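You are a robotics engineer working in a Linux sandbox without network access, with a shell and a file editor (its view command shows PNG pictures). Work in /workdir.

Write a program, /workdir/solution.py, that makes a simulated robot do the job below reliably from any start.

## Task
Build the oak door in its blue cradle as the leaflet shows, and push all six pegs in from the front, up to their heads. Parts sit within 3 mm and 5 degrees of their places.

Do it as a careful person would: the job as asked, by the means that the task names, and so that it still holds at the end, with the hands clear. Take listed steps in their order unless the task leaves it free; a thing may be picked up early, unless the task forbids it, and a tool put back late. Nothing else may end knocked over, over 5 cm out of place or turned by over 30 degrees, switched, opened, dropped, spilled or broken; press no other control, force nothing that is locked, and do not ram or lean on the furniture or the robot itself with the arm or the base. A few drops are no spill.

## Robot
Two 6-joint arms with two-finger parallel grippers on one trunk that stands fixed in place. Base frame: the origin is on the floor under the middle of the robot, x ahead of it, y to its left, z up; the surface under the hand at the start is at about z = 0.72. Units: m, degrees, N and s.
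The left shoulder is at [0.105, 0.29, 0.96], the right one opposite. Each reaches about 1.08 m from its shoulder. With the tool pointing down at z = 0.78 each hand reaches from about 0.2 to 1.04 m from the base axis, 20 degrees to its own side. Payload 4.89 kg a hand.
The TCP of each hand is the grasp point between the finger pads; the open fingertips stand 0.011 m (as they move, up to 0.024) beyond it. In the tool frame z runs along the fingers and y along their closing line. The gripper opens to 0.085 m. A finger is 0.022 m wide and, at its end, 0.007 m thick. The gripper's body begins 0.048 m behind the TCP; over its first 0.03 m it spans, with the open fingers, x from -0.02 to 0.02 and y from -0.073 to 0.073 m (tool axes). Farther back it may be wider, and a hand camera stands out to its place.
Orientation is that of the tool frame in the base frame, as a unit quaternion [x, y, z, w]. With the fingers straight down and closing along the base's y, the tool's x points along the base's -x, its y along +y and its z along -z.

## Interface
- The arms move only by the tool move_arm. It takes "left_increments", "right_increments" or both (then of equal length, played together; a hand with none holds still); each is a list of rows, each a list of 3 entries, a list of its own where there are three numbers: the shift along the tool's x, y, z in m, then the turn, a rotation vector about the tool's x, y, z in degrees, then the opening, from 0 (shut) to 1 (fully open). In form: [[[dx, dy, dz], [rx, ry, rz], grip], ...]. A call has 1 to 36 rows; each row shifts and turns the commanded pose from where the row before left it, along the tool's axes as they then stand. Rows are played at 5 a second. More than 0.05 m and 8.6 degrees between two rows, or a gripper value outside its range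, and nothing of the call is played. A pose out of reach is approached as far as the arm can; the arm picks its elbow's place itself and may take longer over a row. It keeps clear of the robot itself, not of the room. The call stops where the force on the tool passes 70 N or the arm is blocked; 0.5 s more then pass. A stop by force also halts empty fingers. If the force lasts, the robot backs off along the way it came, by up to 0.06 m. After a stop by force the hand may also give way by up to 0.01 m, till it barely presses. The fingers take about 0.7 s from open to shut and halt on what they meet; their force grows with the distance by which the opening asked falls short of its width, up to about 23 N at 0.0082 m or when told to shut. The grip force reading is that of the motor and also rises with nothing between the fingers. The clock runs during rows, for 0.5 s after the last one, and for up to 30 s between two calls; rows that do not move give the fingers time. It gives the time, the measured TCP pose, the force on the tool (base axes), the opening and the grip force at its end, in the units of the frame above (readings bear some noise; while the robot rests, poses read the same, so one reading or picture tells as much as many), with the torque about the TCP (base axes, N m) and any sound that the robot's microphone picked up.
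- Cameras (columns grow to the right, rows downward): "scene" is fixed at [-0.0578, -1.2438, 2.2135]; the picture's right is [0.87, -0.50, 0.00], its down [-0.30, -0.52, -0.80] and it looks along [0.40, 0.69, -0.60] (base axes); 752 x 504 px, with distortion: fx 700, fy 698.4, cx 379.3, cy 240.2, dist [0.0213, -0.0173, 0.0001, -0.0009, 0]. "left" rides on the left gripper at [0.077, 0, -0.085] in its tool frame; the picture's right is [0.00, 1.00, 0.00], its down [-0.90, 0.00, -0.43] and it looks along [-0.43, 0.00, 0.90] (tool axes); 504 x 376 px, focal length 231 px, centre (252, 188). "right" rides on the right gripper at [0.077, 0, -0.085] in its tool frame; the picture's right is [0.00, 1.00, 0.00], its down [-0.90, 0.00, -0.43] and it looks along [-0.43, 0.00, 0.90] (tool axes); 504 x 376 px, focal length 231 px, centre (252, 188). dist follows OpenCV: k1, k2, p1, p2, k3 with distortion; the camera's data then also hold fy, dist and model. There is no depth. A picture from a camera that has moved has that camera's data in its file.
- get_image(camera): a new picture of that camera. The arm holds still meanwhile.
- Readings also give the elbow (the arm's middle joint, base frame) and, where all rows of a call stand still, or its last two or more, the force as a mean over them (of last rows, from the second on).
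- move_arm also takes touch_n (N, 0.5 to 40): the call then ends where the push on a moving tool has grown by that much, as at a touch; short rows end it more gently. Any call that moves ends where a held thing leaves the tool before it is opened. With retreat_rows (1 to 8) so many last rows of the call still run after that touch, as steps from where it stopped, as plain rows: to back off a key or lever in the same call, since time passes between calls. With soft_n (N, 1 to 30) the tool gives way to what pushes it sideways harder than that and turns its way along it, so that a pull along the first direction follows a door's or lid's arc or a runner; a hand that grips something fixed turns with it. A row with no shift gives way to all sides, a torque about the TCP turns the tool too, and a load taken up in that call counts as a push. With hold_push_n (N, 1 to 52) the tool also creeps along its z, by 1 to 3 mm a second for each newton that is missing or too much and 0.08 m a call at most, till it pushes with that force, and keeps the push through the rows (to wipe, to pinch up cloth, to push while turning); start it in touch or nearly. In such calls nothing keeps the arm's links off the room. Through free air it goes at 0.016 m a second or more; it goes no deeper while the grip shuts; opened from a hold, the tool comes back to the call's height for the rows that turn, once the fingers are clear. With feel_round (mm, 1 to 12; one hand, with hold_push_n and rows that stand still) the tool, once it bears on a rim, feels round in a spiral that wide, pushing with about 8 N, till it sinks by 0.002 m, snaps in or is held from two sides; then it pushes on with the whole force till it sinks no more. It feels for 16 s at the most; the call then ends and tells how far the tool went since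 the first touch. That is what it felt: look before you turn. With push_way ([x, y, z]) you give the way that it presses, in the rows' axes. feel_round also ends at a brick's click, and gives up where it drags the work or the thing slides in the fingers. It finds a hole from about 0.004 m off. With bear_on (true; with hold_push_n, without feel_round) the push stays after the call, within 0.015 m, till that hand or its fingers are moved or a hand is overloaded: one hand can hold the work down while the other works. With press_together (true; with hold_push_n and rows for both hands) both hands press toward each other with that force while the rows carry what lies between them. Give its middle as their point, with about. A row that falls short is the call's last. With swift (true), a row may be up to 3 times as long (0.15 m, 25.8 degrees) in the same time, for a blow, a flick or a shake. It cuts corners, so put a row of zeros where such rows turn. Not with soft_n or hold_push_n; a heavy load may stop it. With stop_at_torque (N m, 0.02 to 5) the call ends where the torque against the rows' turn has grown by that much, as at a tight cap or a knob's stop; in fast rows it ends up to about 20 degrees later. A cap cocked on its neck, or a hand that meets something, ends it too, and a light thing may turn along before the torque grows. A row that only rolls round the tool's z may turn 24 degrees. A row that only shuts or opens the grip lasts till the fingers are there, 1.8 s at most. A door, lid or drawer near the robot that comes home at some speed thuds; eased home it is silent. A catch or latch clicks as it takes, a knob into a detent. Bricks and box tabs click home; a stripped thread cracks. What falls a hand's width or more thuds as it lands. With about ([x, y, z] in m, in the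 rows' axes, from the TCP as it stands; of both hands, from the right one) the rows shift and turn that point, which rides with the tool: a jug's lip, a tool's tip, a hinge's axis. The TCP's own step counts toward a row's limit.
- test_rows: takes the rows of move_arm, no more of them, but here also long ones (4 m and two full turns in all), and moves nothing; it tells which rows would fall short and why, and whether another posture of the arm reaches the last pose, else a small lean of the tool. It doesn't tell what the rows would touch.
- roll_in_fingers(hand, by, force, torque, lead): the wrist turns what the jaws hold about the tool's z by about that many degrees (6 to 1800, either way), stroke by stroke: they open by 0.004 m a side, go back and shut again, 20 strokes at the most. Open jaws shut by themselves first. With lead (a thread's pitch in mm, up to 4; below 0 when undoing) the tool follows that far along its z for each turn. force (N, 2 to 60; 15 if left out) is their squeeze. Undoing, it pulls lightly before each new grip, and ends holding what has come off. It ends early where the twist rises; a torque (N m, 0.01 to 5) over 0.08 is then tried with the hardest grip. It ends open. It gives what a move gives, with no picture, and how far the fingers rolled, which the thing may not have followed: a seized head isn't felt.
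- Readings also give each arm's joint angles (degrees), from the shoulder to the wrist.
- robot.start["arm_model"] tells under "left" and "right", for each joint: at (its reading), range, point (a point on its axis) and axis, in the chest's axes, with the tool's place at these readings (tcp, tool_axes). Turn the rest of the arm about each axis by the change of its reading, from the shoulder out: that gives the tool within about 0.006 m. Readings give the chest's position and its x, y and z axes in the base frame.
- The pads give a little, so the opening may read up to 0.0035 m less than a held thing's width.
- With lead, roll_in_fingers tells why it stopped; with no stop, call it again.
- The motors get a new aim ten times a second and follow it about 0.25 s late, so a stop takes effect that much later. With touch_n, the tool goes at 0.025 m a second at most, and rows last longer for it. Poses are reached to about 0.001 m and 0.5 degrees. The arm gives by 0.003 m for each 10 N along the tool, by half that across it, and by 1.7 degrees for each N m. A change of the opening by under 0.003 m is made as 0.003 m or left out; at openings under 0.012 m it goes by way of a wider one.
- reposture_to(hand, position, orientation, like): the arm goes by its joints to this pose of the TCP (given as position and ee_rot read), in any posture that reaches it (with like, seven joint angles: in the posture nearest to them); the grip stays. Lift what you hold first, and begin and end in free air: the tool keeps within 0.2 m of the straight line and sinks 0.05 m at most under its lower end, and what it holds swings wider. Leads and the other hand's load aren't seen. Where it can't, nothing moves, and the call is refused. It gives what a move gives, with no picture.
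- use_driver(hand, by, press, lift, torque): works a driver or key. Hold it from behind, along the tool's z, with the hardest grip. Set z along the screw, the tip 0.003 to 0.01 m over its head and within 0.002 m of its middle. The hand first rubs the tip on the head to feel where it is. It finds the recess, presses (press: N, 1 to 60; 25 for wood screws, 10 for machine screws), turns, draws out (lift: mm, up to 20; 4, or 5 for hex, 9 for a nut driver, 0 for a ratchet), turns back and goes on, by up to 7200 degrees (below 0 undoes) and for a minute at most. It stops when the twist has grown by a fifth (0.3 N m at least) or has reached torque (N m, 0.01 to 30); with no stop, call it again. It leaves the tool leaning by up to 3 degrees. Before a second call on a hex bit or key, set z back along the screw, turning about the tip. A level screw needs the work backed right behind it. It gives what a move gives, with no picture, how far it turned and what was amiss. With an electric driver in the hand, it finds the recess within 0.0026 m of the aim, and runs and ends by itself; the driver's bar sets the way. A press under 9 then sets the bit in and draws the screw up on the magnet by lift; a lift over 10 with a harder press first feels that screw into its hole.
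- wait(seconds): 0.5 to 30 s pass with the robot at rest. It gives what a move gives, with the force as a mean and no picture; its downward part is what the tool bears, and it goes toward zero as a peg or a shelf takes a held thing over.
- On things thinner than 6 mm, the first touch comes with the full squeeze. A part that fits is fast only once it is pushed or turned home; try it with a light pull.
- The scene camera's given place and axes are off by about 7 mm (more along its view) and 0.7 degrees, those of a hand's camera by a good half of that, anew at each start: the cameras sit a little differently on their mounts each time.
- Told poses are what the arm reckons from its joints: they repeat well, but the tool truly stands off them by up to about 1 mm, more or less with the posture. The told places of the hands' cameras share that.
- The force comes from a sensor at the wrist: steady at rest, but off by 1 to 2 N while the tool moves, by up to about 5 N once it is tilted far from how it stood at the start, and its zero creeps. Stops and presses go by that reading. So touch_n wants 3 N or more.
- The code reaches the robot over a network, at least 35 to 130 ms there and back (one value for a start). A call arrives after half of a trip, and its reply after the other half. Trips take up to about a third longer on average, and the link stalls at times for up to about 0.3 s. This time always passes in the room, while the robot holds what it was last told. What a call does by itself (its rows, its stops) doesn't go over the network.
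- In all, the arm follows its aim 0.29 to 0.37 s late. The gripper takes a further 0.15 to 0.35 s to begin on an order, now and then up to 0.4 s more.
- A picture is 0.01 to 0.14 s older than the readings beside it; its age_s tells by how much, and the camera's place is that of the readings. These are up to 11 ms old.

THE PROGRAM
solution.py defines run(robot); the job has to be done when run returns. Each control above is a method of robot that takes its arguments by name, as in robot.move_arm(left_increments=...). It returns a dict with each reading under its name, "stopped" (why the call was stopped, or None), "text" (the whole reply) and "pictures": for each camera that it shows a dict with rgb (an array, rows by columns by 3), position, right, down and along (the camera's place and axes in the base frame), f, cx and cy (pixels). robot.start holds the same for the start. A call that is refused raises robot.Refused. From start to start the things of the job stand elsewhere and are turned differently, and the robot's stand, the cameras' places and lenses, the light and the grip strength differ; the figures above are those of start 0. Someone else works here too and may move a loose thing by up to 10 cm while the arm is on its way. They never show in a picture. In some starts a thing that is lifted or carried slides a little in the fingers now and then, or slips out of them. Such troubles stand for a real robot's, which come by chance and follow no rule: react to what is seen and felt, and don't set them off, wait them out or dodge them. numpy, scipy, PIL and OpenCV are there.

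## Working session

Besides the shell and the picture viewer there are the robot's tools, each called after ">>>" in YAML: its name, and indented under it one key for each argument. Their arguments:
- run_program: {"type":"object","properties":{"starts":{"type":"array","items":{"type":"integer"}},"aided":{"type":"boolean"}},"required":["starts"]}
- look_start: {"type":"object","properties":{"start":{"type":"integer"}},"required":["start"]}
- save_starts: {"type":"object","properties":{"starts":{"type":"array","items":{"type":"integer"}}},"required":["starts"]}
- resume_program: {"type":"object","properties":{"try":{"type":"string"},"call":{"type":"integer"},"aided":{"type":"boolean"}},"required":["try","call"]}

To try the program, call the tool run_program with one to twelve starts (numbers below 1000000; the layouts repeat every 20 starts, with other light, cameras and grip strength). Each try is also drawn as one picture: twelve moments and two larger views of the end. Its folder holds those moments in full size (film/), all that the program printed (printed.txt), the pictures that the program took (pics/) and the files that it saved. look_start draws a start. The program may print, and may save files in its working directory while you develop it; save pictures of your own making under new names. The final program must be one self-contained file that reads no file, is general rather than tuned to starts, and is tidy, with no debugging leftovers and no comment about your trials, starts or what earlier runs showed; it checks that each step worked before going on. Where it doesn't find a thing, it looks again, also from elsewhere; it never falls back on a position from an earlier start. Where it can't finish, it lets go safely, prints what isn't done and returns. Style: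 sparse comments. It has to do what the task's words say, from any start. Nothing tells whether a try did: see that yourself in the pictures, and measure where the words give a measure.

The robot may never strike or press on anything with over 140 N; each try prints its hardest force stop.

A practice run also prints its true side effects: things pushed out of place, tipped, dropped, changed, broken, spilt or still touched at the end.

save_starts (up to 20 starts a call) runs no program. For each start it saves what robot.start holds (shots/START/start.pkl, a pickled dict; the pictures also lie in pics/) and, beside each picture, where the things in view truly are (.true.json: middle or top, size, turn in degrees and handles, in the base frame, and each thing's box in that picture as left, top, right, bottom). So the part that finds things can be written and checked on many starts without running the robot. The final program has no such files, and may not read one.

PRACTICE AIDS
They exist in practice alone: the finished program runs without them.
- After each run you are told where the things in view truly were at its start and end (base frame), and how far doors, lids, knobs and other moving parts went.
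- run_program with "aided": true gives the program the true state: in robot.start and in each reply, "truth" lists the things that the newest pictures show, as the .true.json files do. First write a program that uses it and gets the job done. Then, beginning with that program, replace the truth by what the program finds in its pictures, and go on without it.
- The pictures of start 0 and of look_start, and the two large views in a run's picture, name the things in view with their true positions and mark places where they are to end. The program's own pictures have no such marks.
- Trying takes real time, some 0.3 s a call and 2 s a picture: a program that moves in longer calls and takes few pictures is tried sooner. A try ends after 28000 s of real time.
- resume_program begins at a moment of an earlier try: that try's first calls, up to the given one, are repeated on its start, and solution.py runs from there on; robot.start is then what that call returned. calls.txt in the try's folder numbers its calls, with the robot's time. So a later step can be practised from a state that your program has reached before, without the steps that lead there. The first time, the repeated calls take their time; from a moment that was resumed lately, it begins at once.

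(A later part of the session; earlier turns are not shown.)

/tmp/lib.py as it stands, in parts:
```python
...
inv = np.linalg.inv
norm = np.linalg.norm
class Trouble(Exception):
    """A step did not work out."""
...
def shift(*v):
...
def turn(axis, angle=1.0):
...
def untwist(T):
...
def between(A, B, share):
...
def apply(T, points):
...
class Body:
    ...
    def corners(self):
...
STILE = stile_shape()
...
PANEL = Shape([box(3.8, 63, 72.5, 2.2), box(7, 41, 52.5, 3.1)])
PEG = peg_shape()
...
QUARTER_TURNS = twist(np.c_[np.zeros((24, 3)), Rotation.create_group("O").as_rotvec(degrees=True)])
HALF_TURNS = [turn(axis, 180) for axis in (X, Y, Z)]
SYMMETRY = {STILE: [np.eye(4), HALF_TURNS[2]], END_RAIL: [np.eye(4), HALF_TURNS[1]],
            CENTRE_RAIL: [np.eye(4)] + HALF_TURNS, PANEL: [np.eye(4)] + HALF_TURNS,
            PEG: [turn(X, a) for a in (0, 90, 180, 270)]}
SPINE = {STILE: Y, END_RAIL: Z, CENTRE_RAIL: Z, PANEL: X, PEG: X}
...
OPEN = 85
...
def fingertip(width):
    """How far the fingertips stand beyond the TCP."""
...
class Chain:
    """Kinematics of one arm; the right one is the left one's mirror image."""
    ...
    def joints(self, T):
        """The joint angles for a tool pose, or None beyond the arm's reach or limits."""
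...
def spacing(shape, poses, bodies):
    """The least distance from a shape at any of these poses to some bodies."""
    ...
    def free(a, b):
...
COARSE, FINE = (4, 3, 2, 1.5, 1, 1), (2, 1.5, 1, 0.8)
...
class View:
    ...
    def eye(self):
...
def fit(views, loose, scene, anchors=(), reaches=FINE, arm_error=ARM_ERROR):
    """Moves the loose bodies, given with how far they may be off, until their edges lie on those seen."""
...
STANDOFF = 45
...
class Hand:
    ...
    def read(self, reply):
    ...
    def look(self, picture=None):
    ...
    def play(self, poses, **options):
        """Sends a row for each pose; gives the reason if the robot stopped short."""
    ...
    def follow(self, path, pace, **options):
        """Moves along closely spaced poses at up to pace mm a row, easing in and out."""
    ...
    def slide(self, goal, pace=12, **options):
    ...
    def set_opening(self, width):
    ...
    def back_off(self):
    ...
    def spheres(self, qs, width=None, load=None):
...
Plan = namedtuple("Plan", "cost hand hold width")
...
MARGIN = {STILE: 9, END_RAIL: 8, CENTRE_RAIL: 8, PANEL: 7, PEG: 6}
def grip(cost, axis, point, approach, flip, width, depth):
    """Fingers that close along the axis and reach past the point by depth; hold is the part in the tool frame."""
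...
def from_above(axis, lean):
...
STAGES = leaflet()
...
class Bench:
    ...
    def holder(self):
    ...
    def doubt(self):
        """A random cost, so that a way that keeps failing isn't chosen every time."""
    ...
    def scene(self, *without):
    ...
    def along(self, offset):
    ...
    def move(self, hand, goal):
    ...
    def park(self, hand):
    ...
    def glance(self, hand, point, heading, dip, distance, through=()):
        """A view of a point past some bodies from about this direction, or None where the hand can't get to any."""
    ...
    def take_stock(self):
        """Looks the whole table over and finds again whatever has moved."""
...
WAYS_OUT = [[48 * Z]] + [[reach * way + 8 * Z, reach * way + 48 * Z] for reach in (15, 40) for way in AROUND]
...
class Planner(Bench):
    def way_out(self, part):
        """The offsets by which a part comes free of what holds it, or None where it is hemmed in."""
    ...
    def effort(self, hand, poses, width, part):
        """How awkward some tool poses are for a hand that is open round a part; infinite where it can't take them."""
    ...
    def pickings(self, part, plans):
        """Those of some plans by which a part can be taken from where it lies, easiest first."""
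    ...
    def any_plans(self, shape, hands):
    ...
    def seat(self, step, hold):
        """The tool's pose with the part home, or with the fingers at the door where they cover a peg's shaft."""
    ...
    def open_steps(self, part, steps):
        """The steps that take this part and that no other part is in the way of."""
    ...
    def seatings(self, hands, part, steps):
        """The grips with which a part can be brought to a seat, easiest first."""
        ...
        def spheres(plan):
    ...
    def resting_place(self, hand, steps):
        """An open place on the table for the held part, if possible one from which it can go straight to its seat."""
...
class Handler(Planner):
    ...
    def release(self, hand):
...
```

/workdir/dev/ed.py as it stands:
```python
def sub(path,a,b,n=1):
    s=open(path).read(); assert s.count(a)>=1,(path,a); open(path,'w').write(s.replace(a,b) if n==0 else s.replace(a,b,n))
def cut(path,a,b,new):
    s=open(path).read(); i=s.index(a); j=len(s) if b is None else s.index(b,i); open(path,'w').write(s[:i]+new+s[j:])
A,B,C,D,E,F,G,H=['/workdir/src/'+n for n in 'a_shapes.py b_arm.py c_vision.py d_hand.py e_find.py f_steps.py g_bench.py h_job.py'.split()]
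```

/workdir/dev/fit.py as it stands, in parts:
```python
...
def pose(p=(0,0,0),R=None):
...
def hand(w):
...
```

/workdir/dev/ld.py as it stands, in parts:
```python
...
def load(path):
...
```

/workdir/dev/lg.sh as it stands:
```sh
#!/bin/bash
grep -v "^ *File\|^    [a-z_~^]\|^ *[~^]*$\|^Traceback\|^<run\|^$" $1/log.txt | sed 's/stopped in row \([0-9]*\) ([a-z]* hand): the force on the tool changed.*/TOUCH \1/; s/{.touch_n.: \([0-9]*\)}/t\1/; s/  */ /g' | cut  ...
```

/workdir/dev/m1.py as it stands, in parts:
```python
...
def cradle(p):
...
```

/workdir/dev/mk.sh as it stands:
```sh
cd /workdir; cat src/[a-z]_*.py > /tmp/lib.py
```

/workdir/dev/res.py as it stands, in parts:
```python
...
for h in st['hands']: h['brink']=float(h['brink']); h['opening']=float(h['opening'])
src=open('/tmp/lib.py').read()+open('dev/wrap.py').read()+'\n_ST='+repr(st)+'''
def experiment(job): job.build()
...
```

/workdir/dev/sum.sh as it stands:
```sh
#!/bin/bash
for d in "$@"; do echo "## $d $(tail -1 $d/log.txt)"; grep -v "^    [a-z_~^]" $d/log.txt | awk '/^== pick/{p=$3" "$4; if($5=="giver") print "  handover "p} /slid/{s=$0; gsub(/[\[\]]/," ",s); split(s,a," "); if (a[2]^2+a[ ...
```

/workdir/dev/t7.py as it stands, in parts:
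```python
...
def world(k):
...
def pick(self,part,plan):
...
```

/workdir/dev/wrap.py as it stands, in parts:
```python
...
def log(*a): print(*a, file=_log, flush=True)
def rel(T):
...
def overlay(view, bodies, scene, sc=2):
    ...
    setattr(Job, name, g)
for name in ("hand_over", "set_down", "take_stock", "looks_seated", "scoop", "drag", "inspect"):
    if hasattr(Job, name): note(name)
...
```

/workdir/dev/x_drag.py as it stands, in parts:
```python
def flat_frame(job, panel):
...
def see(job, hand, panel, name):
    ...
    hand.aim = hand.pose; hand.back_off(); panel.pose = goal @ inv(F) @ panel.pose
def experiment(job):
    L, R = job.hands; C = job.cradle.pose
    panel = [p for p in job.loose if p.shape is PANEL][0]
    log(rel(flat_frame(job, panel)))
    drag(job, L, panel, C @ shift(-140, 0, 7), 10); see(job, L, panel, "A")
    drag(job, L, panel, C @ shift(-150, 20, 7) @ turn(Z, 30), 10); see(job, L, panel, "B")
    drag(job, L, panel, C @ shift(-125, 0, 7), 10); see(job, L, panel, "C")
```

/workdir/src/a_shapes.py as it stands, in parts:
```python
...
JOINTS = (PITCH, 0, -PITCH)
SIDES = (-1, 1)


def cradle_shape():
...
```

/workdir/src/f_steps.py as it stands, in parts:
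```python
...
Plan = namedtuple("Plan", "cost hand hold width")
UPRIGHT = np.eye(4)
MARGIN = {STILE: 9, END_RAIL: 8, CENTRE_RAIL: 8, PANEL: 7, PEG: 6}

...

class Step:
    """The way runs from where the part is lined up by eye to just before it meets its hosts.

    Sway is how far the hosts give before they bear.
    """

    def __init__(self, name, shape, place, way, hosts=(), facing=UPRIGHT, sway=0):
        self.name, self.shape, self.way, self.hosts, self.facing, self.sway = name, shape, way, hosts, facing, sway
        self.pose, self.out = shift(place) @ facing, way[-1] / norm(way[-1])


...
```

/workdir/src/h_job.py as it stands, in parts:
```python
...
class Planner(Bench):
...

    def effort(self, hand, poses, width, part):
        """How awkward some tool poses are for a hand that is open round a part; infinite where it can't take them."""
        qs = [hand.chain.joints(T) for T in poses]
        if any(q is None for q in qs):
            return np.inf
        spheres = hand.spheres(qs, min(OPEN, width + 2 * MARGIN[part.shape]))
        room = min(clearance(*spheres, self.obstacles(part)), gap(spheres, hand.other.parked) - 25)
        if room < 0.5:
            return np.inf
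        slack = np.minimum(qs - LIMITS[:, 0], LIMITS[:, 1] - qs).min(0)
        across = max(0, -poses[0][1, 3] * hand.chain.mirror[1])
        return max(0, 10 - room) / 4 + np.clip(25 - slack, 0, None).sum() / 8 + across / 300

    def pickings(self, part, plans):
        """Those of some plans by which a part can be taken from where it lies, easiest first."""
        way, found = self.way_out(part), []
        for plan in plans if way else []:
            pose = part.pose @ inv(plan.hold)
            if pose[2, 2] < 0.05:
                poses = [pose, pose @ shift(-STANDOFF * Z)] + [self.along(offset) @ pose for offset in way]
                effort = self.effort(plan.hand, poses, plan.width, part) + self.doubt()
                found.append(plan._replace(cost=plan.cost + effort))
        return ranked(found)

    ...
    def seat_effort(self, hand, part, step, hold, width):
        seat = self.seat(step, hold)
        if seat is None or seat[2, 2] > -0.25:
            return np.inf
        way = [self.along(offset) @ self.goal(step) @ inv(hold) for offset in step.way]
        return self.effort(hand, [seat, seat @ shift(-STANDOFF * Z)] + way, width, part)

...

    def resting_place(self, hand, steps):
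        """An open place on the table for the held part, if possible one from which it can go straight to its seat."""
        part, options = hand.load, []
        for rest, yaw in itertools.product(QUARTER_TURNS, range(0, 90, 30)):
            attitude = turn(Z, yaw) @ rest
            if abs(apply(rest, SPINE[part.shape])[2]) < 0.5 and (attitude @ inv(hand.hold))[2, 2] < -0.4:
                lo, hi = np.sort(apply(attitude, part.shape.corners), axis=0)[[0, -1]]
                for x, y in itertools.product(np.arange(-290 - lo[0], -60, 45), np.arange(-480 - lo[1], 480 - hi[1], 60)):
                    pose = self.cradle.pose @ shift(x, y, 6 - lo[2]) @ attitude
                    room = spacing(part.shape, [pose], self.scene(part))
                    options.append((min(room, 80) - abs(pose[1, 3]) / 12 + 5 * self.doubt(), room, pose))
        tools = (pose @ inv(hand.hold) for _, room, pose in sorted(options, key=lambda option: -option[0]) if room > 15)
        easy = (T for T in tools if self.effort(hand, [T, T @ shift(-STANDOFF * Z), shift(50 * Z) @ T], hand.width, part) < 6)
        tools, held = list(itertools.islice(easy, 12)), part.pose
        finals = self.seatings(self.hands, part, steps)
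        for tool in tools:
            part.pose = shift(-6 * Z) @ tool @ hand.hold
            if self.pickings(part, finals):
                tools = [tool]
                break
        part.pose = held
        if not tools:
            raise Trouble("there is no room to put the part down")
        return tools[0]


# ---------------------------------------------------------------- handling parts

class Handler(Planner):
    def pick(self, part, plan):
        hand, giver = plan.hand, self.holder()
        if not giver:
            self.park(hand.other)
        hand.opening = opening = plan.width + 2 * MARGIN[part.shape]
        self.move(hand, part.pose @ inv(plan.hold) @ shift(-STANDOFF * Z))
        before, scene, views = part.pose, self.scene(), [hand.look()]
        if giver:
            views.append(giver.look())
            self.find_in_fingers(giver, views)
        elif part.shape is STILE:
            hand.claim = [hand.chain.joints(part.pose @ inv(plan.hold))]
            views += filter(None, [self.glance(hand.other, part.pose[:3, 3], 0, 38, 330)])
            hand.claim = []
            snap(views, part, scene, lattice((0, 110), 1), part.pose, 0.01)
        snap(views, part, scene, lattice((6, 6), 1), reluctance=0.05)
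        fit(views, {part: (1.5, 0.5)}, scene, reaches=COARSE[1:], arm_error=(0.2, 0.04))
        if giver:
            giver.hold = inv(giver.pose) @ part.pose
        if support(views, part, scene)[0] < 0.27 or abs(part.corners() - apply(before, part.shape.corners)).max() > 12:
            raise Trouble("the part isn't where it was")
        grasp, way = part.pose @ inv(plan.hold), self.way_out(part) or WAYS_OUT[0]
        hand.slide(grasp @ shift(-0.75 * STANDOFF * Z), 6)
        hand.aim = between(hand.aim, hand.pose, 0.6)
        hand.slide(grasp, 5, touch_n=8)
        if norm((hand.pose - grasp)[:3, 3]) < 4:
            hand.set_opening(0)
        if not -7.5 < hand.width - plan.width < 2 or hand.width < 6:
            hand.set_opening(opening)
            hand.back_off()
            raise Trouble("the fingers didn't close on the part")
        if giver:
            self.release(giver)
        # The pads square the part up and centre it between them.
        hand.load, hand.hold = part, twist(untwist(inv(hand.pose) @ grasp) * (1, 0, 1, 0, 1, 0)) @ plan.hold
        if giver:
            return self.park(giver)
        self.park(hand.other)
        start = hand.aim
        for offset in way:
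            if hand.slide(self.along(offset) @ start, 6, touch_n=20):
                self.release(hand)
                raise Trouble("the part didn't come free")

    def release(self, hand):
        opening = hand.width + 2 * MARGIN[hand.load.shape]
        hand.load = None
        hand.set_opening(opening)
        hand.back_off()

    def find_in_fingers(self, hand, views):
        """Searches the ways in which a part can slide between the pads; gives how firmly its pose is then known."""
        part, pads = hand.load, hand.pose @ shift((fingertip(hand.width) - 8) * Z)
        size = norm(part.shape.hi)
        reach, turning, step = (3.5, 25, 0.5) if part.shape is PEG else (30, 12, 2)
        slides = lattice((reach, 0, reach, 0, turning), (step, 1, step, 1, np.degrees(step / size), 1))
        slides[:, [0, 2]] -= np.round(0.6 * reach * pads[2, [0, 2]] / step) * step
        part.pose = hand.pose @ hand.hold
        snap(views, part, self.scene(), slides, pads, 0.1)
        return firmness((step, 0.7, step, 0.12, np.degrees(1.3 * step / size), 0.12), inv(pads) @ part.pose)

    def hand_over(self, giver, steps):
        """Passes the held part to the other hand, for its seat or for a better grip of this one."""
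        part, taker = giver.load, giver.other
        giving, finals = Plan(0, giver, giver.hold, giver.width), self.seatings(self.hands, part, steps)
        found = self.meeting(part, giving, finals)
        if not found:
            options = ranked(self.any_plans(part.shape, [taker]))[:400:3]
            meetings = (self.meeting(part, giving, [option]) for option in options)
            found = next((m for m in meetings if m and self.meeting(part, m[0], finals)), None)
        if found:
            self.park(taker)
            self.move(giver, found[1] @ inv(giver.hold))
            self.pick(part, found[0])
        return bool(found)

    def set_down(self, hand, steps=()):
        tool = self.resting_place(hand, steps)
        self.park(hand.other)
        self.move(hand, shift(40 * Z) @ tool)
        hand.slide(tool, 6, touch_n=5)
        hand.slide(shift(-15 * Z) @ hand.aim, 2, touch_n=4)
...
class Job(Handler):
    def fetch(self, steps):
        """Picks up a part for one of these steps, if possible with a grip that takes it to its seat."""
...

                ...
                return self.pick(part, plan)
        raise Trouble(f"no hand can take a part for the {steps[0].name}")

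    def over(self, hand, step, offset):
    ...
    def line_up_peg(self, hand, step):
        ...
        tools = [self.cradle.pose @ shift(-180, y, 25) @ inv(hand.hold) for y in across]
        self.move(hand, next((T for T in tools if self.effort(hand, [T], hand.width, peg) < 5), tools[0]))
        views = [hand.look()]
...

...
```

View /workdir/v/a.png

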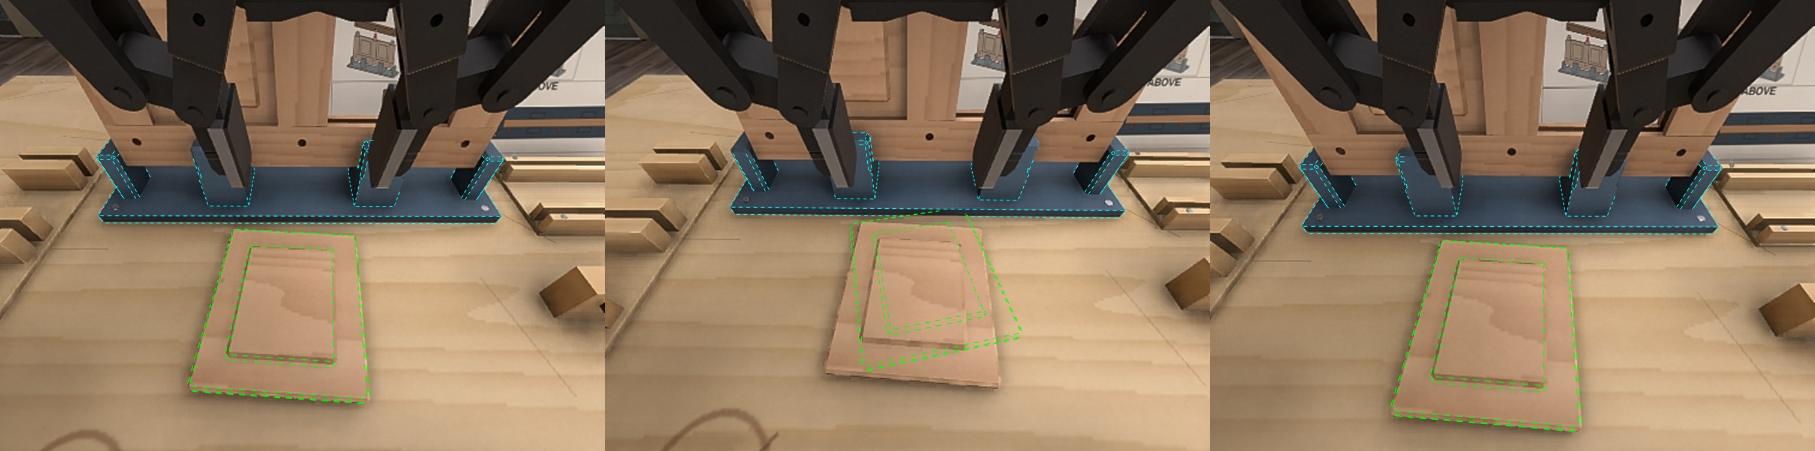

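```bash
cd /workdir; tail -4 runs/019_start24/log.txt | cut -c1-200; ls runs/019_start24/state*; python3 - <<'EOF'
s=open('/workdir/dev/x_drag.py').read(); s=s[:s.index('def experiment')]
open('/workdir/dev/x_pinch.py','w').write(s+'''
def experiment(job):
    L, R = job.hands; C = job.cradle.pose; hand = L
    panel = [p for p in job.loose if p.shape is PANEL][0]
    F = flat_frame(job, panel); hand.opening = 85
    at = lambda T, h: shift(T[:3, 3]) @ turn(Z, np.degrees(np.arctan2(T[1, 0], T[0, 0]))) @ shift(0, 0, h + fingertip(85)) @ HALF_TURNS[1]
    job.move(hand, at(F, 45)); v = [hand.look()]; fit(v, {panel: (3, 2)}, job.scene(), [job.cradle], COARSE); F = flat_frame(job, panel)
    hand.slide(at(F, 14), 6); hand.slide(at(F, -4), 2, touch_n=4); log(rel(hand.pose)[2] - fingertip(85))
    hand.set_opening(0); log(_n["rep"]["left_grip_force"])
    hand.slide(shift(20 * Z) @ hand.aim, 3); hand.play([hand.aim] * 4)
    cv2.imwrite("a.jpg", overlay(job.glance(R, panel.pose[:3, 3], 60, 25, 250), [panel], job.scene()))
    cv2.imwrite("b.jpg", overlay(hand.look(), [panel], job.scene()))
''')
EOF
python3 dev/res.py 019_start24 243 dev/x_pinch.py
```

```text
   #242 t537 l n5 at [-133.1   -2.9  166.7] err [ 0.3  0.4 -5.5] 0.6° F [-1.3  0.3 -1.5] w54.7  
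  fit003 panel [-137.5   12.5    8.1   -3.2  -89.7   -3.4] moved [-0.5  0.5  1.1  0.3  0.3 -0.1] sup [[0.67, 140.88]]
C [-137.53   12.51    8.07    0.13    0.27   -4.24] (np.float64(0.6653828780414143), np.float64(140.88159260380516))
done real 55s call 243
runs/019_start24/state243.pkl
```

>>> resume_program:
  try: "019_start24"
  call: 243

```text
start 24: the program ran to its end; ended at 554 s after 10 calls; force stops 0; side effects: none; picture: runs/020_start24/film.png
truly, at the start (base frame, m): grooved door stile middle [0.767, -0.119, 0.742], turned -91.0 degrees; grooved door stile middle [0.677, -0.142, 0.742], turned -85.0 degrees; end door rail middle [0.71, 0.14, 0.823], turned -90.0 degrees; centre door rail middle [0.91, 0.14, 0.823], turned -90.0 degrees; end door rail middle [0.81, 0.14, 0.823], turned -90.0 degrees; raised door panel middle [0.84, -0.47, 0.798], turned -90.0 degrees; raised door panel middle [0.92, -0.47, 0.798], turned -90.0 degrees; square headed peg middle [0.741, -0.385, 0.753], turned -90.0 degrees; square headed peg middle [0.741, -0.423, 0.753], turned -90.0 degrees; square headed peg middle [0.741, -0.461, 0.753], turned -90.0 degrees; square headed peg middle [0.741, -0.499, 0.753], turned -90.0 degrees; square headed peg middle [0.741, -0.537, 0.753], turned -90.0 degrees; square headed peg middle [0.741, -0.575, 0.753], turned -90.0 degrees
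truly, at the end (base frame, m): grooved door stile middle [0.89, -0.15, 0.792], turned 90.0 degrees; grooved door stile middle [0.6, -0.09, 0.742], turned -90.0 degrees; end door rail middle [0.89, 0.007, 0.88], turned -90.0 degrees; centre door rail middle [0.89, -0.15, 0.88], turned -90.0 degrees; end door rail middle [0.89, -0.307, 0.88], turned 90.0 degrees; raised door panel middle [0.752, -0.145, 0.727], turned -94.0 degrees; raised door panel middle [0.89, -0.072, 0.879], turned -90.0 degrees; square headed peg middle [0.741, -0.385, 0.753], turned -90.0 degrees; square headed peg middle [0.741, -0.423, 0.753], turned -90.0 degrees; square headed peg middle [0.741, -0.461, 0.753], turned -90.0 degrees; square headed peg middle [0.741, -0.499, 0.753], turned -90.0 degrees; square headed peg middle [0.741, -0.537, 0.753], turned -90.0 degrees; square headed peg middle [0.741, -0.575, 0.753], turned -90.0 degrees; door leaflet middle [1.051, -0.385, 0.853], turned -88.0 degrees
```

```bash
cd /workdir; sh dev/lg.sh runs/020_start24 | head -70; python3 - <<'EOF'
import cv2,numpy as np,glob
fs=['/workdir/runs/020_start24/%s.jpg'%k for k in 'ab']
cv2.imwrite('/workdir/v/a.png',np.hstack([cv2.resize(cv2.imread(f),None,fx=.9,fy=.9) for f in fs]))
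EOF
```

```text
 #244 t539 l n5 at [-137.7 11.8 62.3] err [-0.2 -0.7 -1.5] 0.4° F [0.3 0.3 0.1] w85.1 
 fit001 panel [-138.1 12.4 7.4 -3.4 -89.8 -3.2] moved [-0.6 -0.1 -0.7 0. -0.1 0.3] sup [[0.62, 115.86]]
 #246 t541 l n8 at [-138. 12.1 32.2] err [ 0.1 -0.3 0.2] 0.3° F [0.1 0.3 0.4] w85.1 
 #247 t544 l n12 at [-138.2 12.2 21.3] err [-0.1 -0.2 7.3] 0.4° F [-0.1 0.4 1. ] w85.1 t4 TOUCH 9
10.617550895464618
 #248 t546 l n4 at [-136.2 11.6 37.9] err [ 2. -0.6 16.6] 0.6° F [-1.4 3. 30.7] w4.5 
8.1
 #249 t548 l n9 at [-138.2 12.7 41. ] err [ 0. 0.5 -0.3] 0.2° F [-0.2 0.4 -0.6] w0.3 stopped in row 9 (left hand): the held thing left the tool; the commanded pose is now the 
 #250 t550 l n4 at [-138.2 12.7 41. ] err [0. 0. 0.] 0.0° F [-0.1 0.4 -0.5] w0.3 
 #251 t554 r n15 at [-213.2 -117.6 145.4] err [-0.3 0.2 -0.2] 0.2° F [-0.4 -0.2 2.5] w19.5 
done real 37s call 253
```

View /workdir/v/a.png

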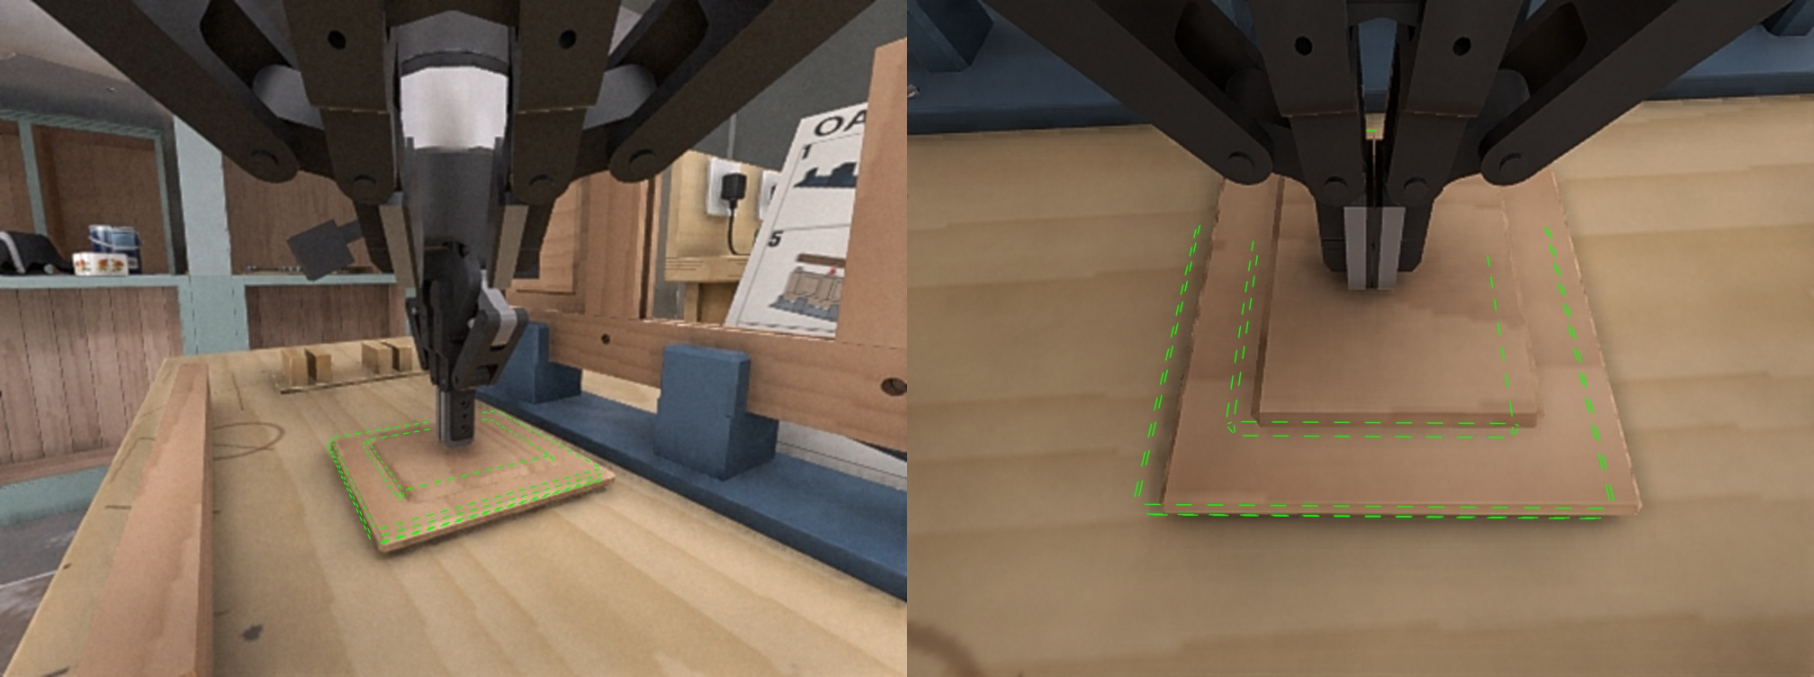

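```bash
cd /workdir; python3 - <<'EOF'
s=open('/workdir/dev/x_drag.py').read(); s=s[:s.index('def experiment')]
open('/workdir/dev/x_tip.py','w').write(s+'''
def experiment(job):
    L, R = job.hands; C = job.cradle.pose; hand = L
    panel = [p for p in job.loose if p.shape is PANEL][0]
    hand.back_off(); job.park(R); see(job, L, panel, "A")
    W = 80; length = 145
    def tool(edge, tilt, depth, flip=FLIP):
        z = from_above(Y, -tilt); u = np.cross(z, Y)
        return C @ inv(grip(0, u, edge + u * W / 2, z, flip, W, depth).hold)
    F = inv(C) @ flat_frame(job, panel); edge = apply(F, -length / 2 * X); edge[2] = 5.4
    hand.opening = W
    job.move(hand, tool(edge + (-8, 0, 40), 18, 2.5)); hand.slide(tool(edge + (-8, 0, 5), 18, 2.5), 6)
    hand.slide(tool(edge + (-8, 0, -6), 18, 2.5), 2, touch_n=4)
    edge = edge + (inv(C) @ hand.pose - inv(C) @ tool(edge, 18, 2.5))[:3, 3] + 0.7 * Z; log("edge", edge)
    hand.slide(tool(edge, 18, 2.5), 2)
    hand.slide(tool(np.r_[-25 - length, edge[1:]], 18, 2.5), 3, touch_n=6)
    edge[0] += (inv(C) @ hand.pose - inv(C) @ tool(edge, 18, 2.5))[0, 3]; log("edge", edge)
    cv2.imwrite("a.jpg", overlay(hand.look(), [], job.scene()))
    def arc(theta, squeeze): return edge + length * X + (length - squeeze) * apply(turn(Y, theta), -X)
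    marks = [(0, 2, 18, 2.5), (10, 2, 18, 2.5), (20, 2, 22, 2.5), (35, 2, 30, 2.5), (41, 0, 35, 28)]
    for k, (a, b) in enumerate(zip(marks, marks[1:])):
        path = [tool(arc(th, sq), tilt, d) for th, sq, tilt, d in np.linspace(a, b, 6)]
        hand.follow([hand.aim] + path, 4); cv2.imwrite("b%d.jpg" % k, overlay(hand.look(), [], job.scene()))
    hand.set_opening(0); cv2.imwrite("c.jpg", overlay(hand.look(), [], job.scene()))
    hand.slide(hand.aim @ shift(-40 * Z), 5); cv2.imwrite("d.jpg", overlay(hand.look(), [], job.scene()))
FLIP = 1
''')
exec(open('/tmp/lib.py').read())
print(from_above(Y,-18), np.cross(from_above(Y,-18),Y))
z=from_above(Y,-18); u=np.cross(z,Y)
ch=Chain('left',(60,420,960))
for f in (1,-1):
    T=shift(890,-150,720)@inv(grip(0,u,np.array([-200,0,5])+u*40,z,f,80,2.5).hold); print(f,T[:3,0],ch.joints(T))
EOF
python3 dev/res.py 020_start24 253 dev/x_tip.py
```

```text
[ 0.30901699  0.         -0.95105652] [ 0.95105652 -0.          0.30901699]
1 [-1.66533454e-16  1.00000000e+00  0.00000000e+00] [ 34.60727573  62.71708384  58.54129928 136.23061333 100.1080861
 -56.72438296]
-1 [-1.66533454e-16 -1.00000000e+00  0.00000000e+00] [ 34.60727573  62.71708384  58.54129928 136.23061333 100.1080861
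 123.27561704]
```

>>> resume_program:
  try: "020_start24"
  call: 253

```text
start 24: the program ran to its end; ended at 592 s after 22 calls; force stops 0; side effects: door panel is still touched; picture: runs/021_start24/film.png
truly, at the start (base frame, m): grooved door stile middle [0.767, -0.119, 0.742], turned -91.0 degrees; grooved door stile middle [0.677, -0.142, 0.742], turned -85.0 degrees; end door rail middle [0.71, 0.14, 0.823], turned -90.0 degrees; centre door rail middle [0.91, 0.14, 0.823], turned -90.0 degrees; end door rail middle [0.81, 0.14, 0.823], turned -90.0 degrees; raised door panel middle [0.84, -0.47, 0.798], turned -90.0 degrees; raised door panel middle [0.92, -0.47, 0.798], turned -90.0 degrees; square headed peg middle [0.741, -0.385, 0.753], turned -90.0 degrees; square headed peg middle [0.741, -0.423, 0.753], turned -90.0 degrees; square headed peg middle [0.741, -0.461, 0.753], turned -90.0 degrees; square headed peg middle [0.741, -0.499, 0.753], turned -90.0 degrees; square headed peg middle [0.741, -0.537, 0.753], turned -90.0 degrees; square headed peg middle [0.741, -0.575, 0.753], turned -90.0 degrees
truly, at the end (base frame, m): grooved door stile middle [0.89, -0.15, 0.792], turned 90.0 degrees; grooved door stile middle [0.6, -0.09, 0.742], turned -90.0 degrees; end door rail middle [0.89, 0.007, 0.88], turned -90.0 degrees; centre door rail middle [0.89, -0.15, 0.88], turned -90.0 degrees; end door rail middle [0.89, -0.307, 0.88], turned 90.0 degrees; raised door panel middle [0.787, -0.144, 0.817], turned -90.0 degrees; raised door panel middle [0.89, -0.072, 0.879], turned -90.0 degrees; square headed peg middle [0.741, -0.385, 0.753], turned -90.0 degrees; square headed peg middle [0.741, -0.423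, 0.753], turned -90.0 degrees; square headed peg middle [0.741, -0.461, 0.753], turned -90.0 degrees; square headed peg middle [0.741, -0.499, 0.753], turned -90.0 degrees; square headed peg middle [0.741, -0.537, 0.753], turned -90.0 degrees; square headed peg middle [0.741, -0.575, 0.753], turned -90.0 degrees; door leaflet middle [1.051, -0.385, 0.853], turned -88.0 degrees
```

```bash
cd /workdir; sh dev/lg.sh runs/021_start24 | head -70; python3 - <<'EOF'
import cv2,numpy as np,glob
fs=['/workdir/runs/021_start24/%s.jpg'%k for k in 'a b0 b2 b3 c d'.split()]
I=[cv2.resize(cv2.imread(f),None,fx=.5,fy=.5) for f in fs]
cv2.imwrite('/workdir/v/a.png',np.vstack([np.hstack(I[:3]),np.hstack(I[3:])]))
EOF
```

```text
 #254 t556 l n7 at [-137.8 12.5 85.9] err [ 0.2 -0.1 -0.1] 0.0° F [ 0.3 0.5 -0.9] w0.3 
 #255 t560 r n15 at [-509.7 -290.4 389.5] err [ 0.1 -0.5 0.1] 0.2° F [1. 0. 0.3] w19.5 
 #256 t562 l n5 at [-146.7 9.4 172.7] err [-0.2 0.3 0.2] 0.2° F [-0.8 -0.1 -1. ] w0.3 
 fit001 panel [-138.1 5.6 8.2 -3. -89.6 -3.1] moved [ 0. -0.8 0.9 0.3 0.2 -0.2] sup [[0.65, 135.32]]
A [-138.09 5.61 8.24 0.03 0.38 -3.87] (np.float64(0.6547147336386118), np.float64(135.31604751675692))
 #258 t566 l n15 at [-183.9 10.2 67.4] err [-0.4 -0.3 -0. ] 0.3° F [-0.6 0.7 -0.5] w80.0 
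 #259 t568 l n8 at [-183.4 10.8 31.4] err [ 0.1 0.3 -1. ] 0.3° F [-1.3 0.1 -0.3] w80.0 
 #260 t571 l n8 at [-183.4 11.1 25.3] err [0.1 0.6 3.9] 0.4° F [-0.6 0.4 1. ] w80.0 t4 TOUCH 8
edge [-218.28 11.06 3.95]
 #261 t572 l n3 at [-183.6 11.1 25.4] err [-0.2 -0. -0.6] 0.3° F [-0.9 0.4 -0.2] w80.0 
 #262 t575 l n19 at [-154.7 10.5 25.4] err [-19.6 -0.5 -0.6] 0.2° F [-3.3 -0.1 -0.5] w80.8 t6 TOUCH 13
edge [-189.58 11.06 3.95]
 #264 t578 l n9 at [-151.1 11.4 50.8] err [-0.6 0.3 -0. ] 0.2° F [-4.1 -0.2 -1.4] w80.8 
 #266 t580 l n9 at [-145.6 10.9 77. ] err [ 0.1 -0.1 -0.3] 0.4° F [-2.3 0.7 -1.4] w80.3 
 #268 t584 l n12 at [-132.4 10.5 114.9] err [-0.2 -0.5 0.1] 0.3° F [-2.7 0.4 -1.6] w80.3 
 #270 t586 l n8 at [-112.7 10.6 109.7] err [-0.2 -0.5 0.2] 0.3° F [-2.5 0.6 -1.6] w80.0 
 #272 t589 l n4 at [-113.5 11.1 109. ] err [-1. 0. -0.5] 0.8° F [-4.6 0.1 -1.2] w15.2 
 #274 t592 l n11 at [-134.7 10.6 141.7] err [ 0.7 -0.4 -0.5] 0.4° F [-2.1 0.3 -2.7] w14.4 
done real 32s call 275
```

View /workdir/v/a.png

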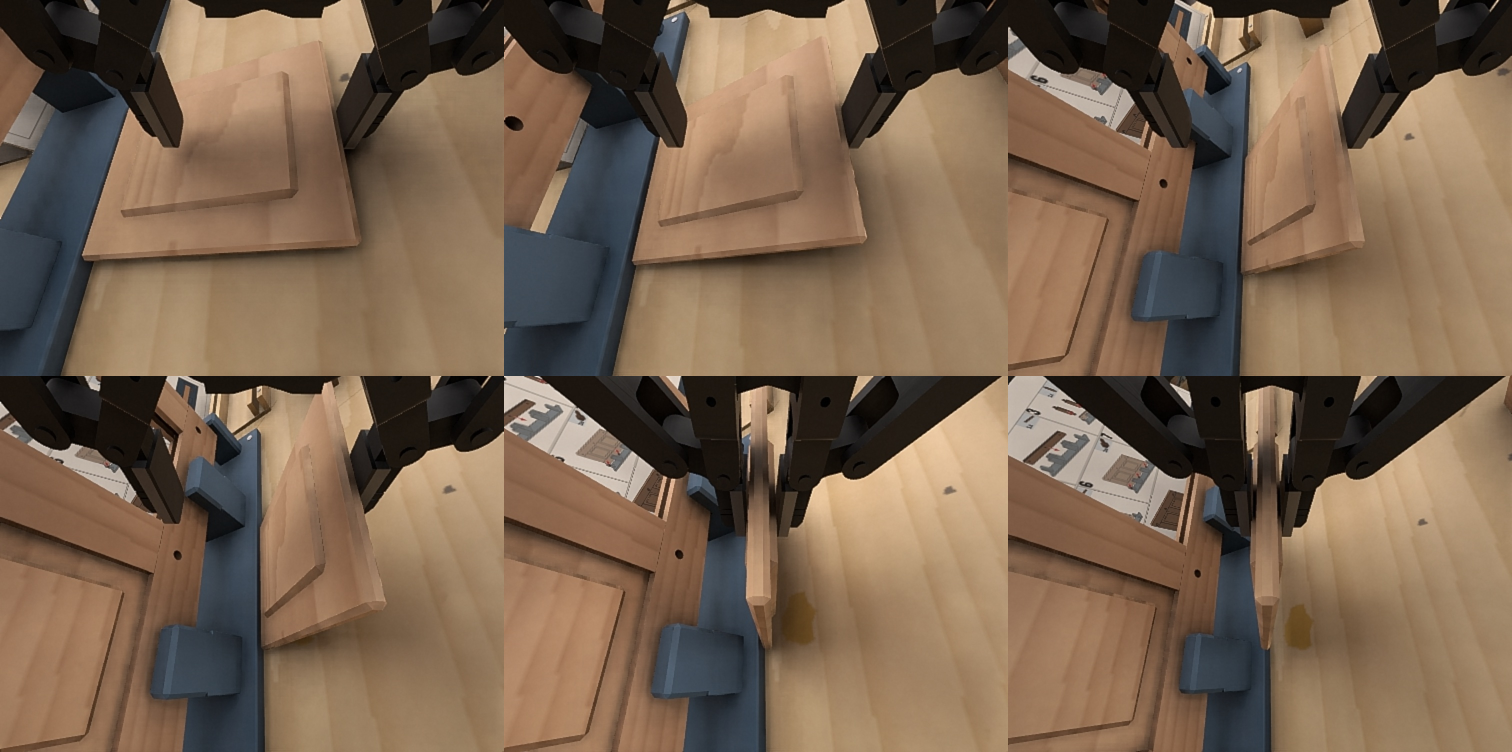

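```bash
cd /workdir; python3 - <<'EOF'
exec(open('dev/ed.py').read())
sub(F,'''class Step:
''','''def opening_for(shape, width):
    return min(OPEN, width + 2 * MARGIN[shape])


def pad_at(lean, depth, width):
    """The tool leaning back from a point that lies on its lower pad, by depth short of the tip."""
    approach = from_above(Y, -lean)
    closing = np.cross(approach, Y)
    return inv(grip(0, closing, closing * width / 2, approach, 1, width, depth).hold)


def tipping_arc(length):
    """Tool poses that swing a lying panel up about its far edge, and the panel's lie once they close on it."""
    rises = np.linspace(0, 35, 15)
    arc = [shift(apply(turn(Y, rise), (2 - length) * X)) @ pad_at(lean, 2.5, WIDE)
           for rise, lean in zip(rises, np.interp(rises, (0, 20, 35), (18, 22, 30)))]
    grasp = shift(apply(turn(Y, 55), (42 - length) * X + 7 * -Z)) @ pad_at(35, 0, 14)
    return arc + [grasp], turn(Y, 55) @ shift(-length / 2 * X)


class Step:
''')
sub(F,'''UPRIGHT = np.eye(4)
''','''UPRIGHT, WIDE = np.eye(4), 80
''')
sub(H,'''    def effort(self, hand, poses, width, part):
        """How awkward some tool poses are for a hand that is open round a part; infinite where it can't take them."""''','''    def effort(self, hand, poses, opening, part):
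        """How awkward some tool poses at a part are for a hand; infinite where it can't take them."""''')
sub(H,'''hand.spheres(qs, min(OPEN, width + 2 * MARGIN[part.shape]))''','hand.spheres(qs, opening)')
sub(H,'''self.effort(plan.hand, poses, plan.width, part) + self.doubt()''','self.effort(plan.hand, poses, opening_for(part.shape, plan.width), part) + self.doubt()')
sub(H,'''+ way, width, part)''','+ way, opening_for(part.shape, width), part)')
sub(H,'''self.effort(hand, [T], hand.width, peg) < 5''','self.effort(hand, [T], 20, peg) < 5')
cut(H,'    def resting_place(','\n\n# ---------------------------------------------------------------- handling parts','''    def resting_place(self, hand, steps):
        """An open place on the table for the held part, if possible one from which it can go straight to its seat."""
        part, options = hand.load, []
        for rest, yaw in itertools.product(QUARTER_TURNS, range(0, 90, 30)):
            attitude, on_end = turn(Z, yaw) @ rest, abs(apply(rest, SPINE[part.shape])[2]) > 0.5
            if (attitude @ inv(hand.hold))[2, 2] < -0.4:
                lo, hi = np.sort(apply(attitude, part.shape.corners), axis=0)[[0, -1]]
                for x, y in itertools.product(np.arange(-302 - lo[0], -60, 45), np.arange(-500 - lo[1], 500 - hi[1], 60)):
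                    pose = self.cradle.pose @ shift(x, y, 6 - lo[2]) @ attitude
                    room = spacing(part.shape, [pose], self.scene(part))
                    cost = abs(pose[1, 3]) / 15 - min(room, 100) + on_end * (200 + abs(x + 170)) + 5 * self.doubt()
                    options += [(cost, pose @ inv(hand.hold))] * int(room > 15)
        opening, held = opening_for(part.shape, hand.width), part.pose
        easy = (T for _, T in sorted(options, key=lambda option: option[0])
                if self.effort(hand, [T, T @ shift(-STANDOFF * Z), shift(50 * Z) @ T], opening, part) < 6)
        tools, finals = list(itertools.islice(easy, 12)), self.seatings(self.hands, part, steps)
        for tool in tools:
            part.pose = shift(-6 * Z) @ tool @ hand.hold
            if self.pickings(part, finals):
                tools = [tool]
                break
        part.pose = held
        if not tools:
            raise Trouble("there is no room to put the part down")
        return tools[0]

    def lie_of(self, panel):
        """A fallen panel's pose in the cradle's frame, x towards the door and z up, and its length along that x."""
        local = inv(self.cradle.pose) @ panel.pose
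        turned = max((T for T in QUARTER_TURNS if abs(T[0, 2]) > 0.5), key=lambda T: (local @ T)[[0, 2], [0, 2]] @ (1, 9))
        return local @ turned, 2 * abs(turned[:3, 0]) @ PANEL.hi

    def easiest(self, part, opening, path):
        """The hand that best takes a path given in the cradle's frame, with its poses, or None."""
        options = [(hand, self.cradle.pose @ np.array(path) @ flip) for hand in self.hands for flip in SYMMETRY[STILE]]
        costs = [self.effort(hand, poses, opening, part) + self.doubt() for hand, poses in options]
        return options[np.argmin(costs)] if min(costs) < np.inf else None
''')
sub(H,'''        hand.opening = opening = plan.width + 2 * MARGIN[part.shape]
''','''        hand.opening = opening_for(part.shape, plan.width)
''')
sub(H,'''        grasp, way = part.pose @ inv(plan.hold), self.way_out(part) or WAYS_OUT[0]
''','''        grasp = part.pose @ inv(plan.hold)
''')
sub(H,'''        hand.slide(grasp, 5, touch_n=8)
        if norm(''','''        hand.slide(grasp, 5, touch_n=8)
        self.take(part, plan)

    def take(self, part, plan):
        """Closes the fingers on a part and lifts it free."""
        hand, giver, opening = plan.hand, self.holder(), plan.hand.opening
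        grasp, way = part.pose @ inv(plan.hold), self.way_out(part) or WAYS_OUT[0]
        if norm(''')
sub(H,'''        opening = hand.width + 2 * MARGIN[hand.load.shape]
''','''        opening = opening_for(hand.load.shape, hand.width)
''')
sub(H,'''        self.release(hand)


# ---------------------------------------------------------------- the job
''','''        self.release(hand)

    def feel_down(self, hand, opening, above, touching):
        self.park(hand.other)
        hand.opening = opening
        self.move(hand, above)
        hand.slide(between(above, touching, 0.8), 6)
        if not hand.slide(between(above, touching, 1.25), 2, touch_n=4):
            raise Trouble("the fingertips found nothing to bear on")

    def rake(self, panel):
        """Draws a fallen panel off the cradle by the edge of its raised field; tells whether it could be tried."""
        lie, length = self.lie_of(panel)
        draw = (apply(inv(self.cradle.pose), panel.corners())[:, 0].max() - PLATE_FRONT + 12) / max(lie[0, 0], 0.7)
        lean = turn(Z, np.degrees(np.arctan2(lie[1, 0], lie[0, 0]))) @ pad_at(35, 0, 1)
        points = apply(lie, [(length / 2 - 10, 0, 40), (length / 2 - 10, 0, 8), (length / 2 - 10 - draw, 0, 7)])
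        found = self.easiest(panel, 1, [shift(point) @ lean for point in points])
        drawn = self.along(-draw * X) @ panel.pose
        if not found or spacing(PANEL, [drawn], [part for part in self.loose if part is not panel]) < 0:
            return False
        hand, (above, start, end) = found
        self.feel_down(hand, 0, above, start)
        hand.slide(end @ inv(start) @ hand.aim, 3, touch_n=15)
        self.take_stock()
        return True

    def tip_up(self, panel):
        """Pushes a flat panel against the cradle, tips it up on one pad and takes it; tells whether it could be tried."""
        lie, length = self.lie_of(panel)
        behind = apply(inv(self.cradle.pose), panel.corners())[:, 0].min() - 7
        pivot, (arc, raised) = shift(PLATE_FRONT, np.clip(lie[1, 3], -170, 170), 5.4), tipping_arc(length)
        path = [shift(behind, lie[1, 3], height) @ pad_at(18, 2.5, WIDE) for height in (45, 5.4)]
        found = self.easiest(panel, WIDE, path + [pivot @ T for T in arc])
        if not found:
            return False
        hand, (above, start, *arc) = found
        self.feel_down(hand, WIDE, above, start)
        level = shift((hand.aim - start)[2, 3] * Z + 0.7 * Z)
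        hand.slide(level @ start, 2)
        hand.slide(level @ self.along(25 * X) @ arc[0], 3, touch_n=6)
        short = (hand.aim - arc[0])[:3, 3] @ self.cradle.pose[:3, 0] + 2
        if abs(short) > 4 or lie[0, 0] < 0.98:
            self.take_stock()
            return True
        level = level @ self.along(short * X)
        hand.follow([hand.aim] + [level @ T for T in arc], 4)
        panel.pose = level @ self.cradle.pose @ pivot @ raised @ inv(self.cradle.pose @ lie) @ panel.pose
        self.take(panel, Plan(0, hand, inv(hand.aim) @ panel.pose, 14))
        return True


# ---------------------------------------------------------------- the job
''')
sub(H,'''        raise Trouble(f"no hand can take a part for the {steps[0].name}")
''','''        if not any(self.free_up(part) for part in finals):
            raise Trouble(f"no hand can take a part for the {steps[0].name}")

    def free_up(self, part):
        """Does something about a part that no hand can take as it lies; tells whether there was anything to try."""
        if part.shape is PANEL:
            on_cradle = apply(inv(self.cradle.pose), part.corners())[:, 0].max() > PLATE_FRONT + 2
            if self.rake(part) if on_cradle else self.tip_up(part):
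                return True
        near = {other: spacing(other.shape, [other.pose], [part]) for other in self.loose if other is not part}
        for other in sorted(near, key=near.get):
            if near[other] < 75 and other.shape is not PEG:
                for plan in self.pickings(other, self.any_plans(other.shape, self.hands)):
                    self.pick(other, plan)
                    return True
        return False
''')
sub(A,'''SIDES = (-1, 1)
''','''SIDES = (-1, 1)
PLATE_FRONT = -44.7
''')
EOF
sed -i 's/"scoop", "drag", "inspect"/"rake", "tip_up", "free_up", "inspect"/' dev/wrap.py; sed -i 's/(set_down|scoop|drag)/(set_down|rake|tip_up)/' dev/sum.sh
cat > dev/t8.py <<'EOF'
exec(open('/workdir/dev/t7.py').read().split("if __name__")[0])
arc,raised=tipping_arc(145); print(arc[-2][:3,3],arc[-1][:3,3], untwist(inv(arc[-1])@raised))
# set-down for the standard grips
for k in (0,4,5):
    job=world(k)
    for h in job.hands: job.park(h)
    out=[]
    for i,steps in ((0,STAGES[0]),(2,STAGES[1]),(4,STAGES[1]),(5,STAGES[2]),(8,STAGES[4])):
        part=job.loose[i]; P=part.pose
        plans=job.pickings(part,job.seatings(job.hands,part,job.open_steps(part,steps)))
        for plan in plans[:9:4]:
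            h=plan.hand; h.load,h.hold,h.width=part,plan.hold,plan.width; t=time.time()
            try: T=inv(job.cradle.pose)@job.resting_place(h,steps)@h.hold; out.append('%d %s up%s %.0fs'%(i,T[:3,3].round(0),T[2,:3].round(0),time.time()-t))
            except Trouble as e: out.append('%d NONE'%i)
            h.load=None; part.pose=P
    print(k,*out,sep='\n  ')
EOF
export OMP_NUM_THREADS=1 OPENBLAS_NUM_THREADS=1; sh dev/mk.sh; python3 dev/t8.py
```

```text
[-87.61   0.   110.88] [-73.     0.   104.26] [  0.    -0.    54.78 -69.28 -69.28 -69.28]Traceback (most recent call last):
  File "/workdir/dev/t8.py", line 10, in <module>
    plans=job.pickings(part,job.seatings(job.hands,part,job.open_steps(part,steps)))
                                                        ~~~~~~~~~~~~~~^^^^^^^^^^^^
  File "<string>", line 1337, in open_steps
  File "<string>", line 1128, in goal
KeyError: <__main__.Step object at 0x7fd7d0e8b230>
```

```bash
cd /workdir; export OMP_NUM_THREADS=1 OPENBLAS_NUM_THREADS=1; sed -i 's/^        part=job.loose\[i\]; P=part.pose/        part=job.loose[i]; P=part.pose; job.placed={s:Body(s.shape,job.cradle.pose@s.pose) for s in STEPS[:STEPS.index(steps[0])]}/' dev/t8.py; python3 dev/t8.py
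```

```text
[-87.61   0.   110.88] [-73.     0.   104.26] [  0.    -0.    54.78 -69.28 -69.28 -69.28]
0
  0 [-291. -320.   28.] up[0. 0. 1.] 2s
  0 [-291. -320.   28.] up[ 0. -0.  1.] 2s
  0 [-291. -320.   28.] up[0. 0. 1.] 2s
  2 [-280. -405.   17.] up[-1. -0.  0.] 9s
  2 [-280. -405.   17.] up[-1.  0.  0.] 9s
  2 [-280. -405.   17.] up[-1.  0.  0.] 9s
  4 [-190.  471.  101.] up[0. 0. 1.] 4s
  4 [-190.  471.  101.] up[0. 0. 1.] 4s
  4 [-190.  471.  101.] up[-0.  0.  1.] 4s
  5 [-295. -377.   79.] up[ 0. -0.  1.] 5s
  5 [-295. -377.   78.] up[0. 0. 1.] 5s
  5 [-295. -377.   78.] up[0. 0. 1.] 5s
  8 [-297. -360.   11.] up[0. 0. 1.] 3s
  8 [-297. -360.   11.] up[0. 0. 1.] 3s
  8 [-297. -360.   11.] up[0. 0. 1.] 2s
4
  0 [-291.  160.   28.] up[0. 0. 1.] 2s
  0 [-291.  160.   28.] up[0. 0. 1.] 2s
  0 [-291.  160.   28.] up[0. 0. 1.] 7s
  2 [-190.  471.  101.] up[0. 0. 1.] 8s
  2 [-190.  471.  101.] up[0. 0. 1.] 4s
  2 [-280. -345.   17.] up[-1. -0.  0.] 10s
  4 [-280. -345.   17.] up[-1.  0.  0.] 13s
  5 [-244.  438.   79.] up[ 0. -0.  1.] 8s
  5 [-244.  438.   79.] up[ 0. -0.  1.] 8s
  5 [-244.  438.   78.] up[0. 0. 1.] 8s
  8 [-283.  414.   11.] up[0. 0. 1.] 3s
  8 [-283.  414.   11.] up[0. 0. 1.] 3s
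  8 [-283.  414.   11.] up[0. 0. 1.] 2s
5
  0 [-291. -320.   28.] up[0. 0. 1.] 2s
  0 [-291. -320.   28.] up[ 0. -0.  1.] 2s
  0 [-291. -320.   28.] up[0. 0. 1.] 2s
  2 [-280. -405.   17.] up[-1.  0.  0.] 13s
  2 [-190.  471.  101.] up[0. 0. 1.] 4s
  2 [-190.  471.  101.] up[0. 0. 1.] 4s
  4 [-190.  471.  101.] up[0. 0. 1.] 5s
  4 [-190.  471.  101.] up[0. 0. 1.] 5s
  4 [-190.  471.  101.] up[0. 0. 1.] 5s
  5 [-295. -377.   78.] up[0. 0. 1.] 5s
  5 [-295. -377.   78.] up[0. 0. 1.] 5s
  5 [-295. -377.   79.] up[ 0. -0.  1.] 5s
  8 [-297. -420.   11.] up[0. 0. 1.] 3s
  8 [-297. -420.   11.] up[0. 0. 1.] 3s
  8 [-297. -420.   11.] up[0. 0. 1.] 2s
```

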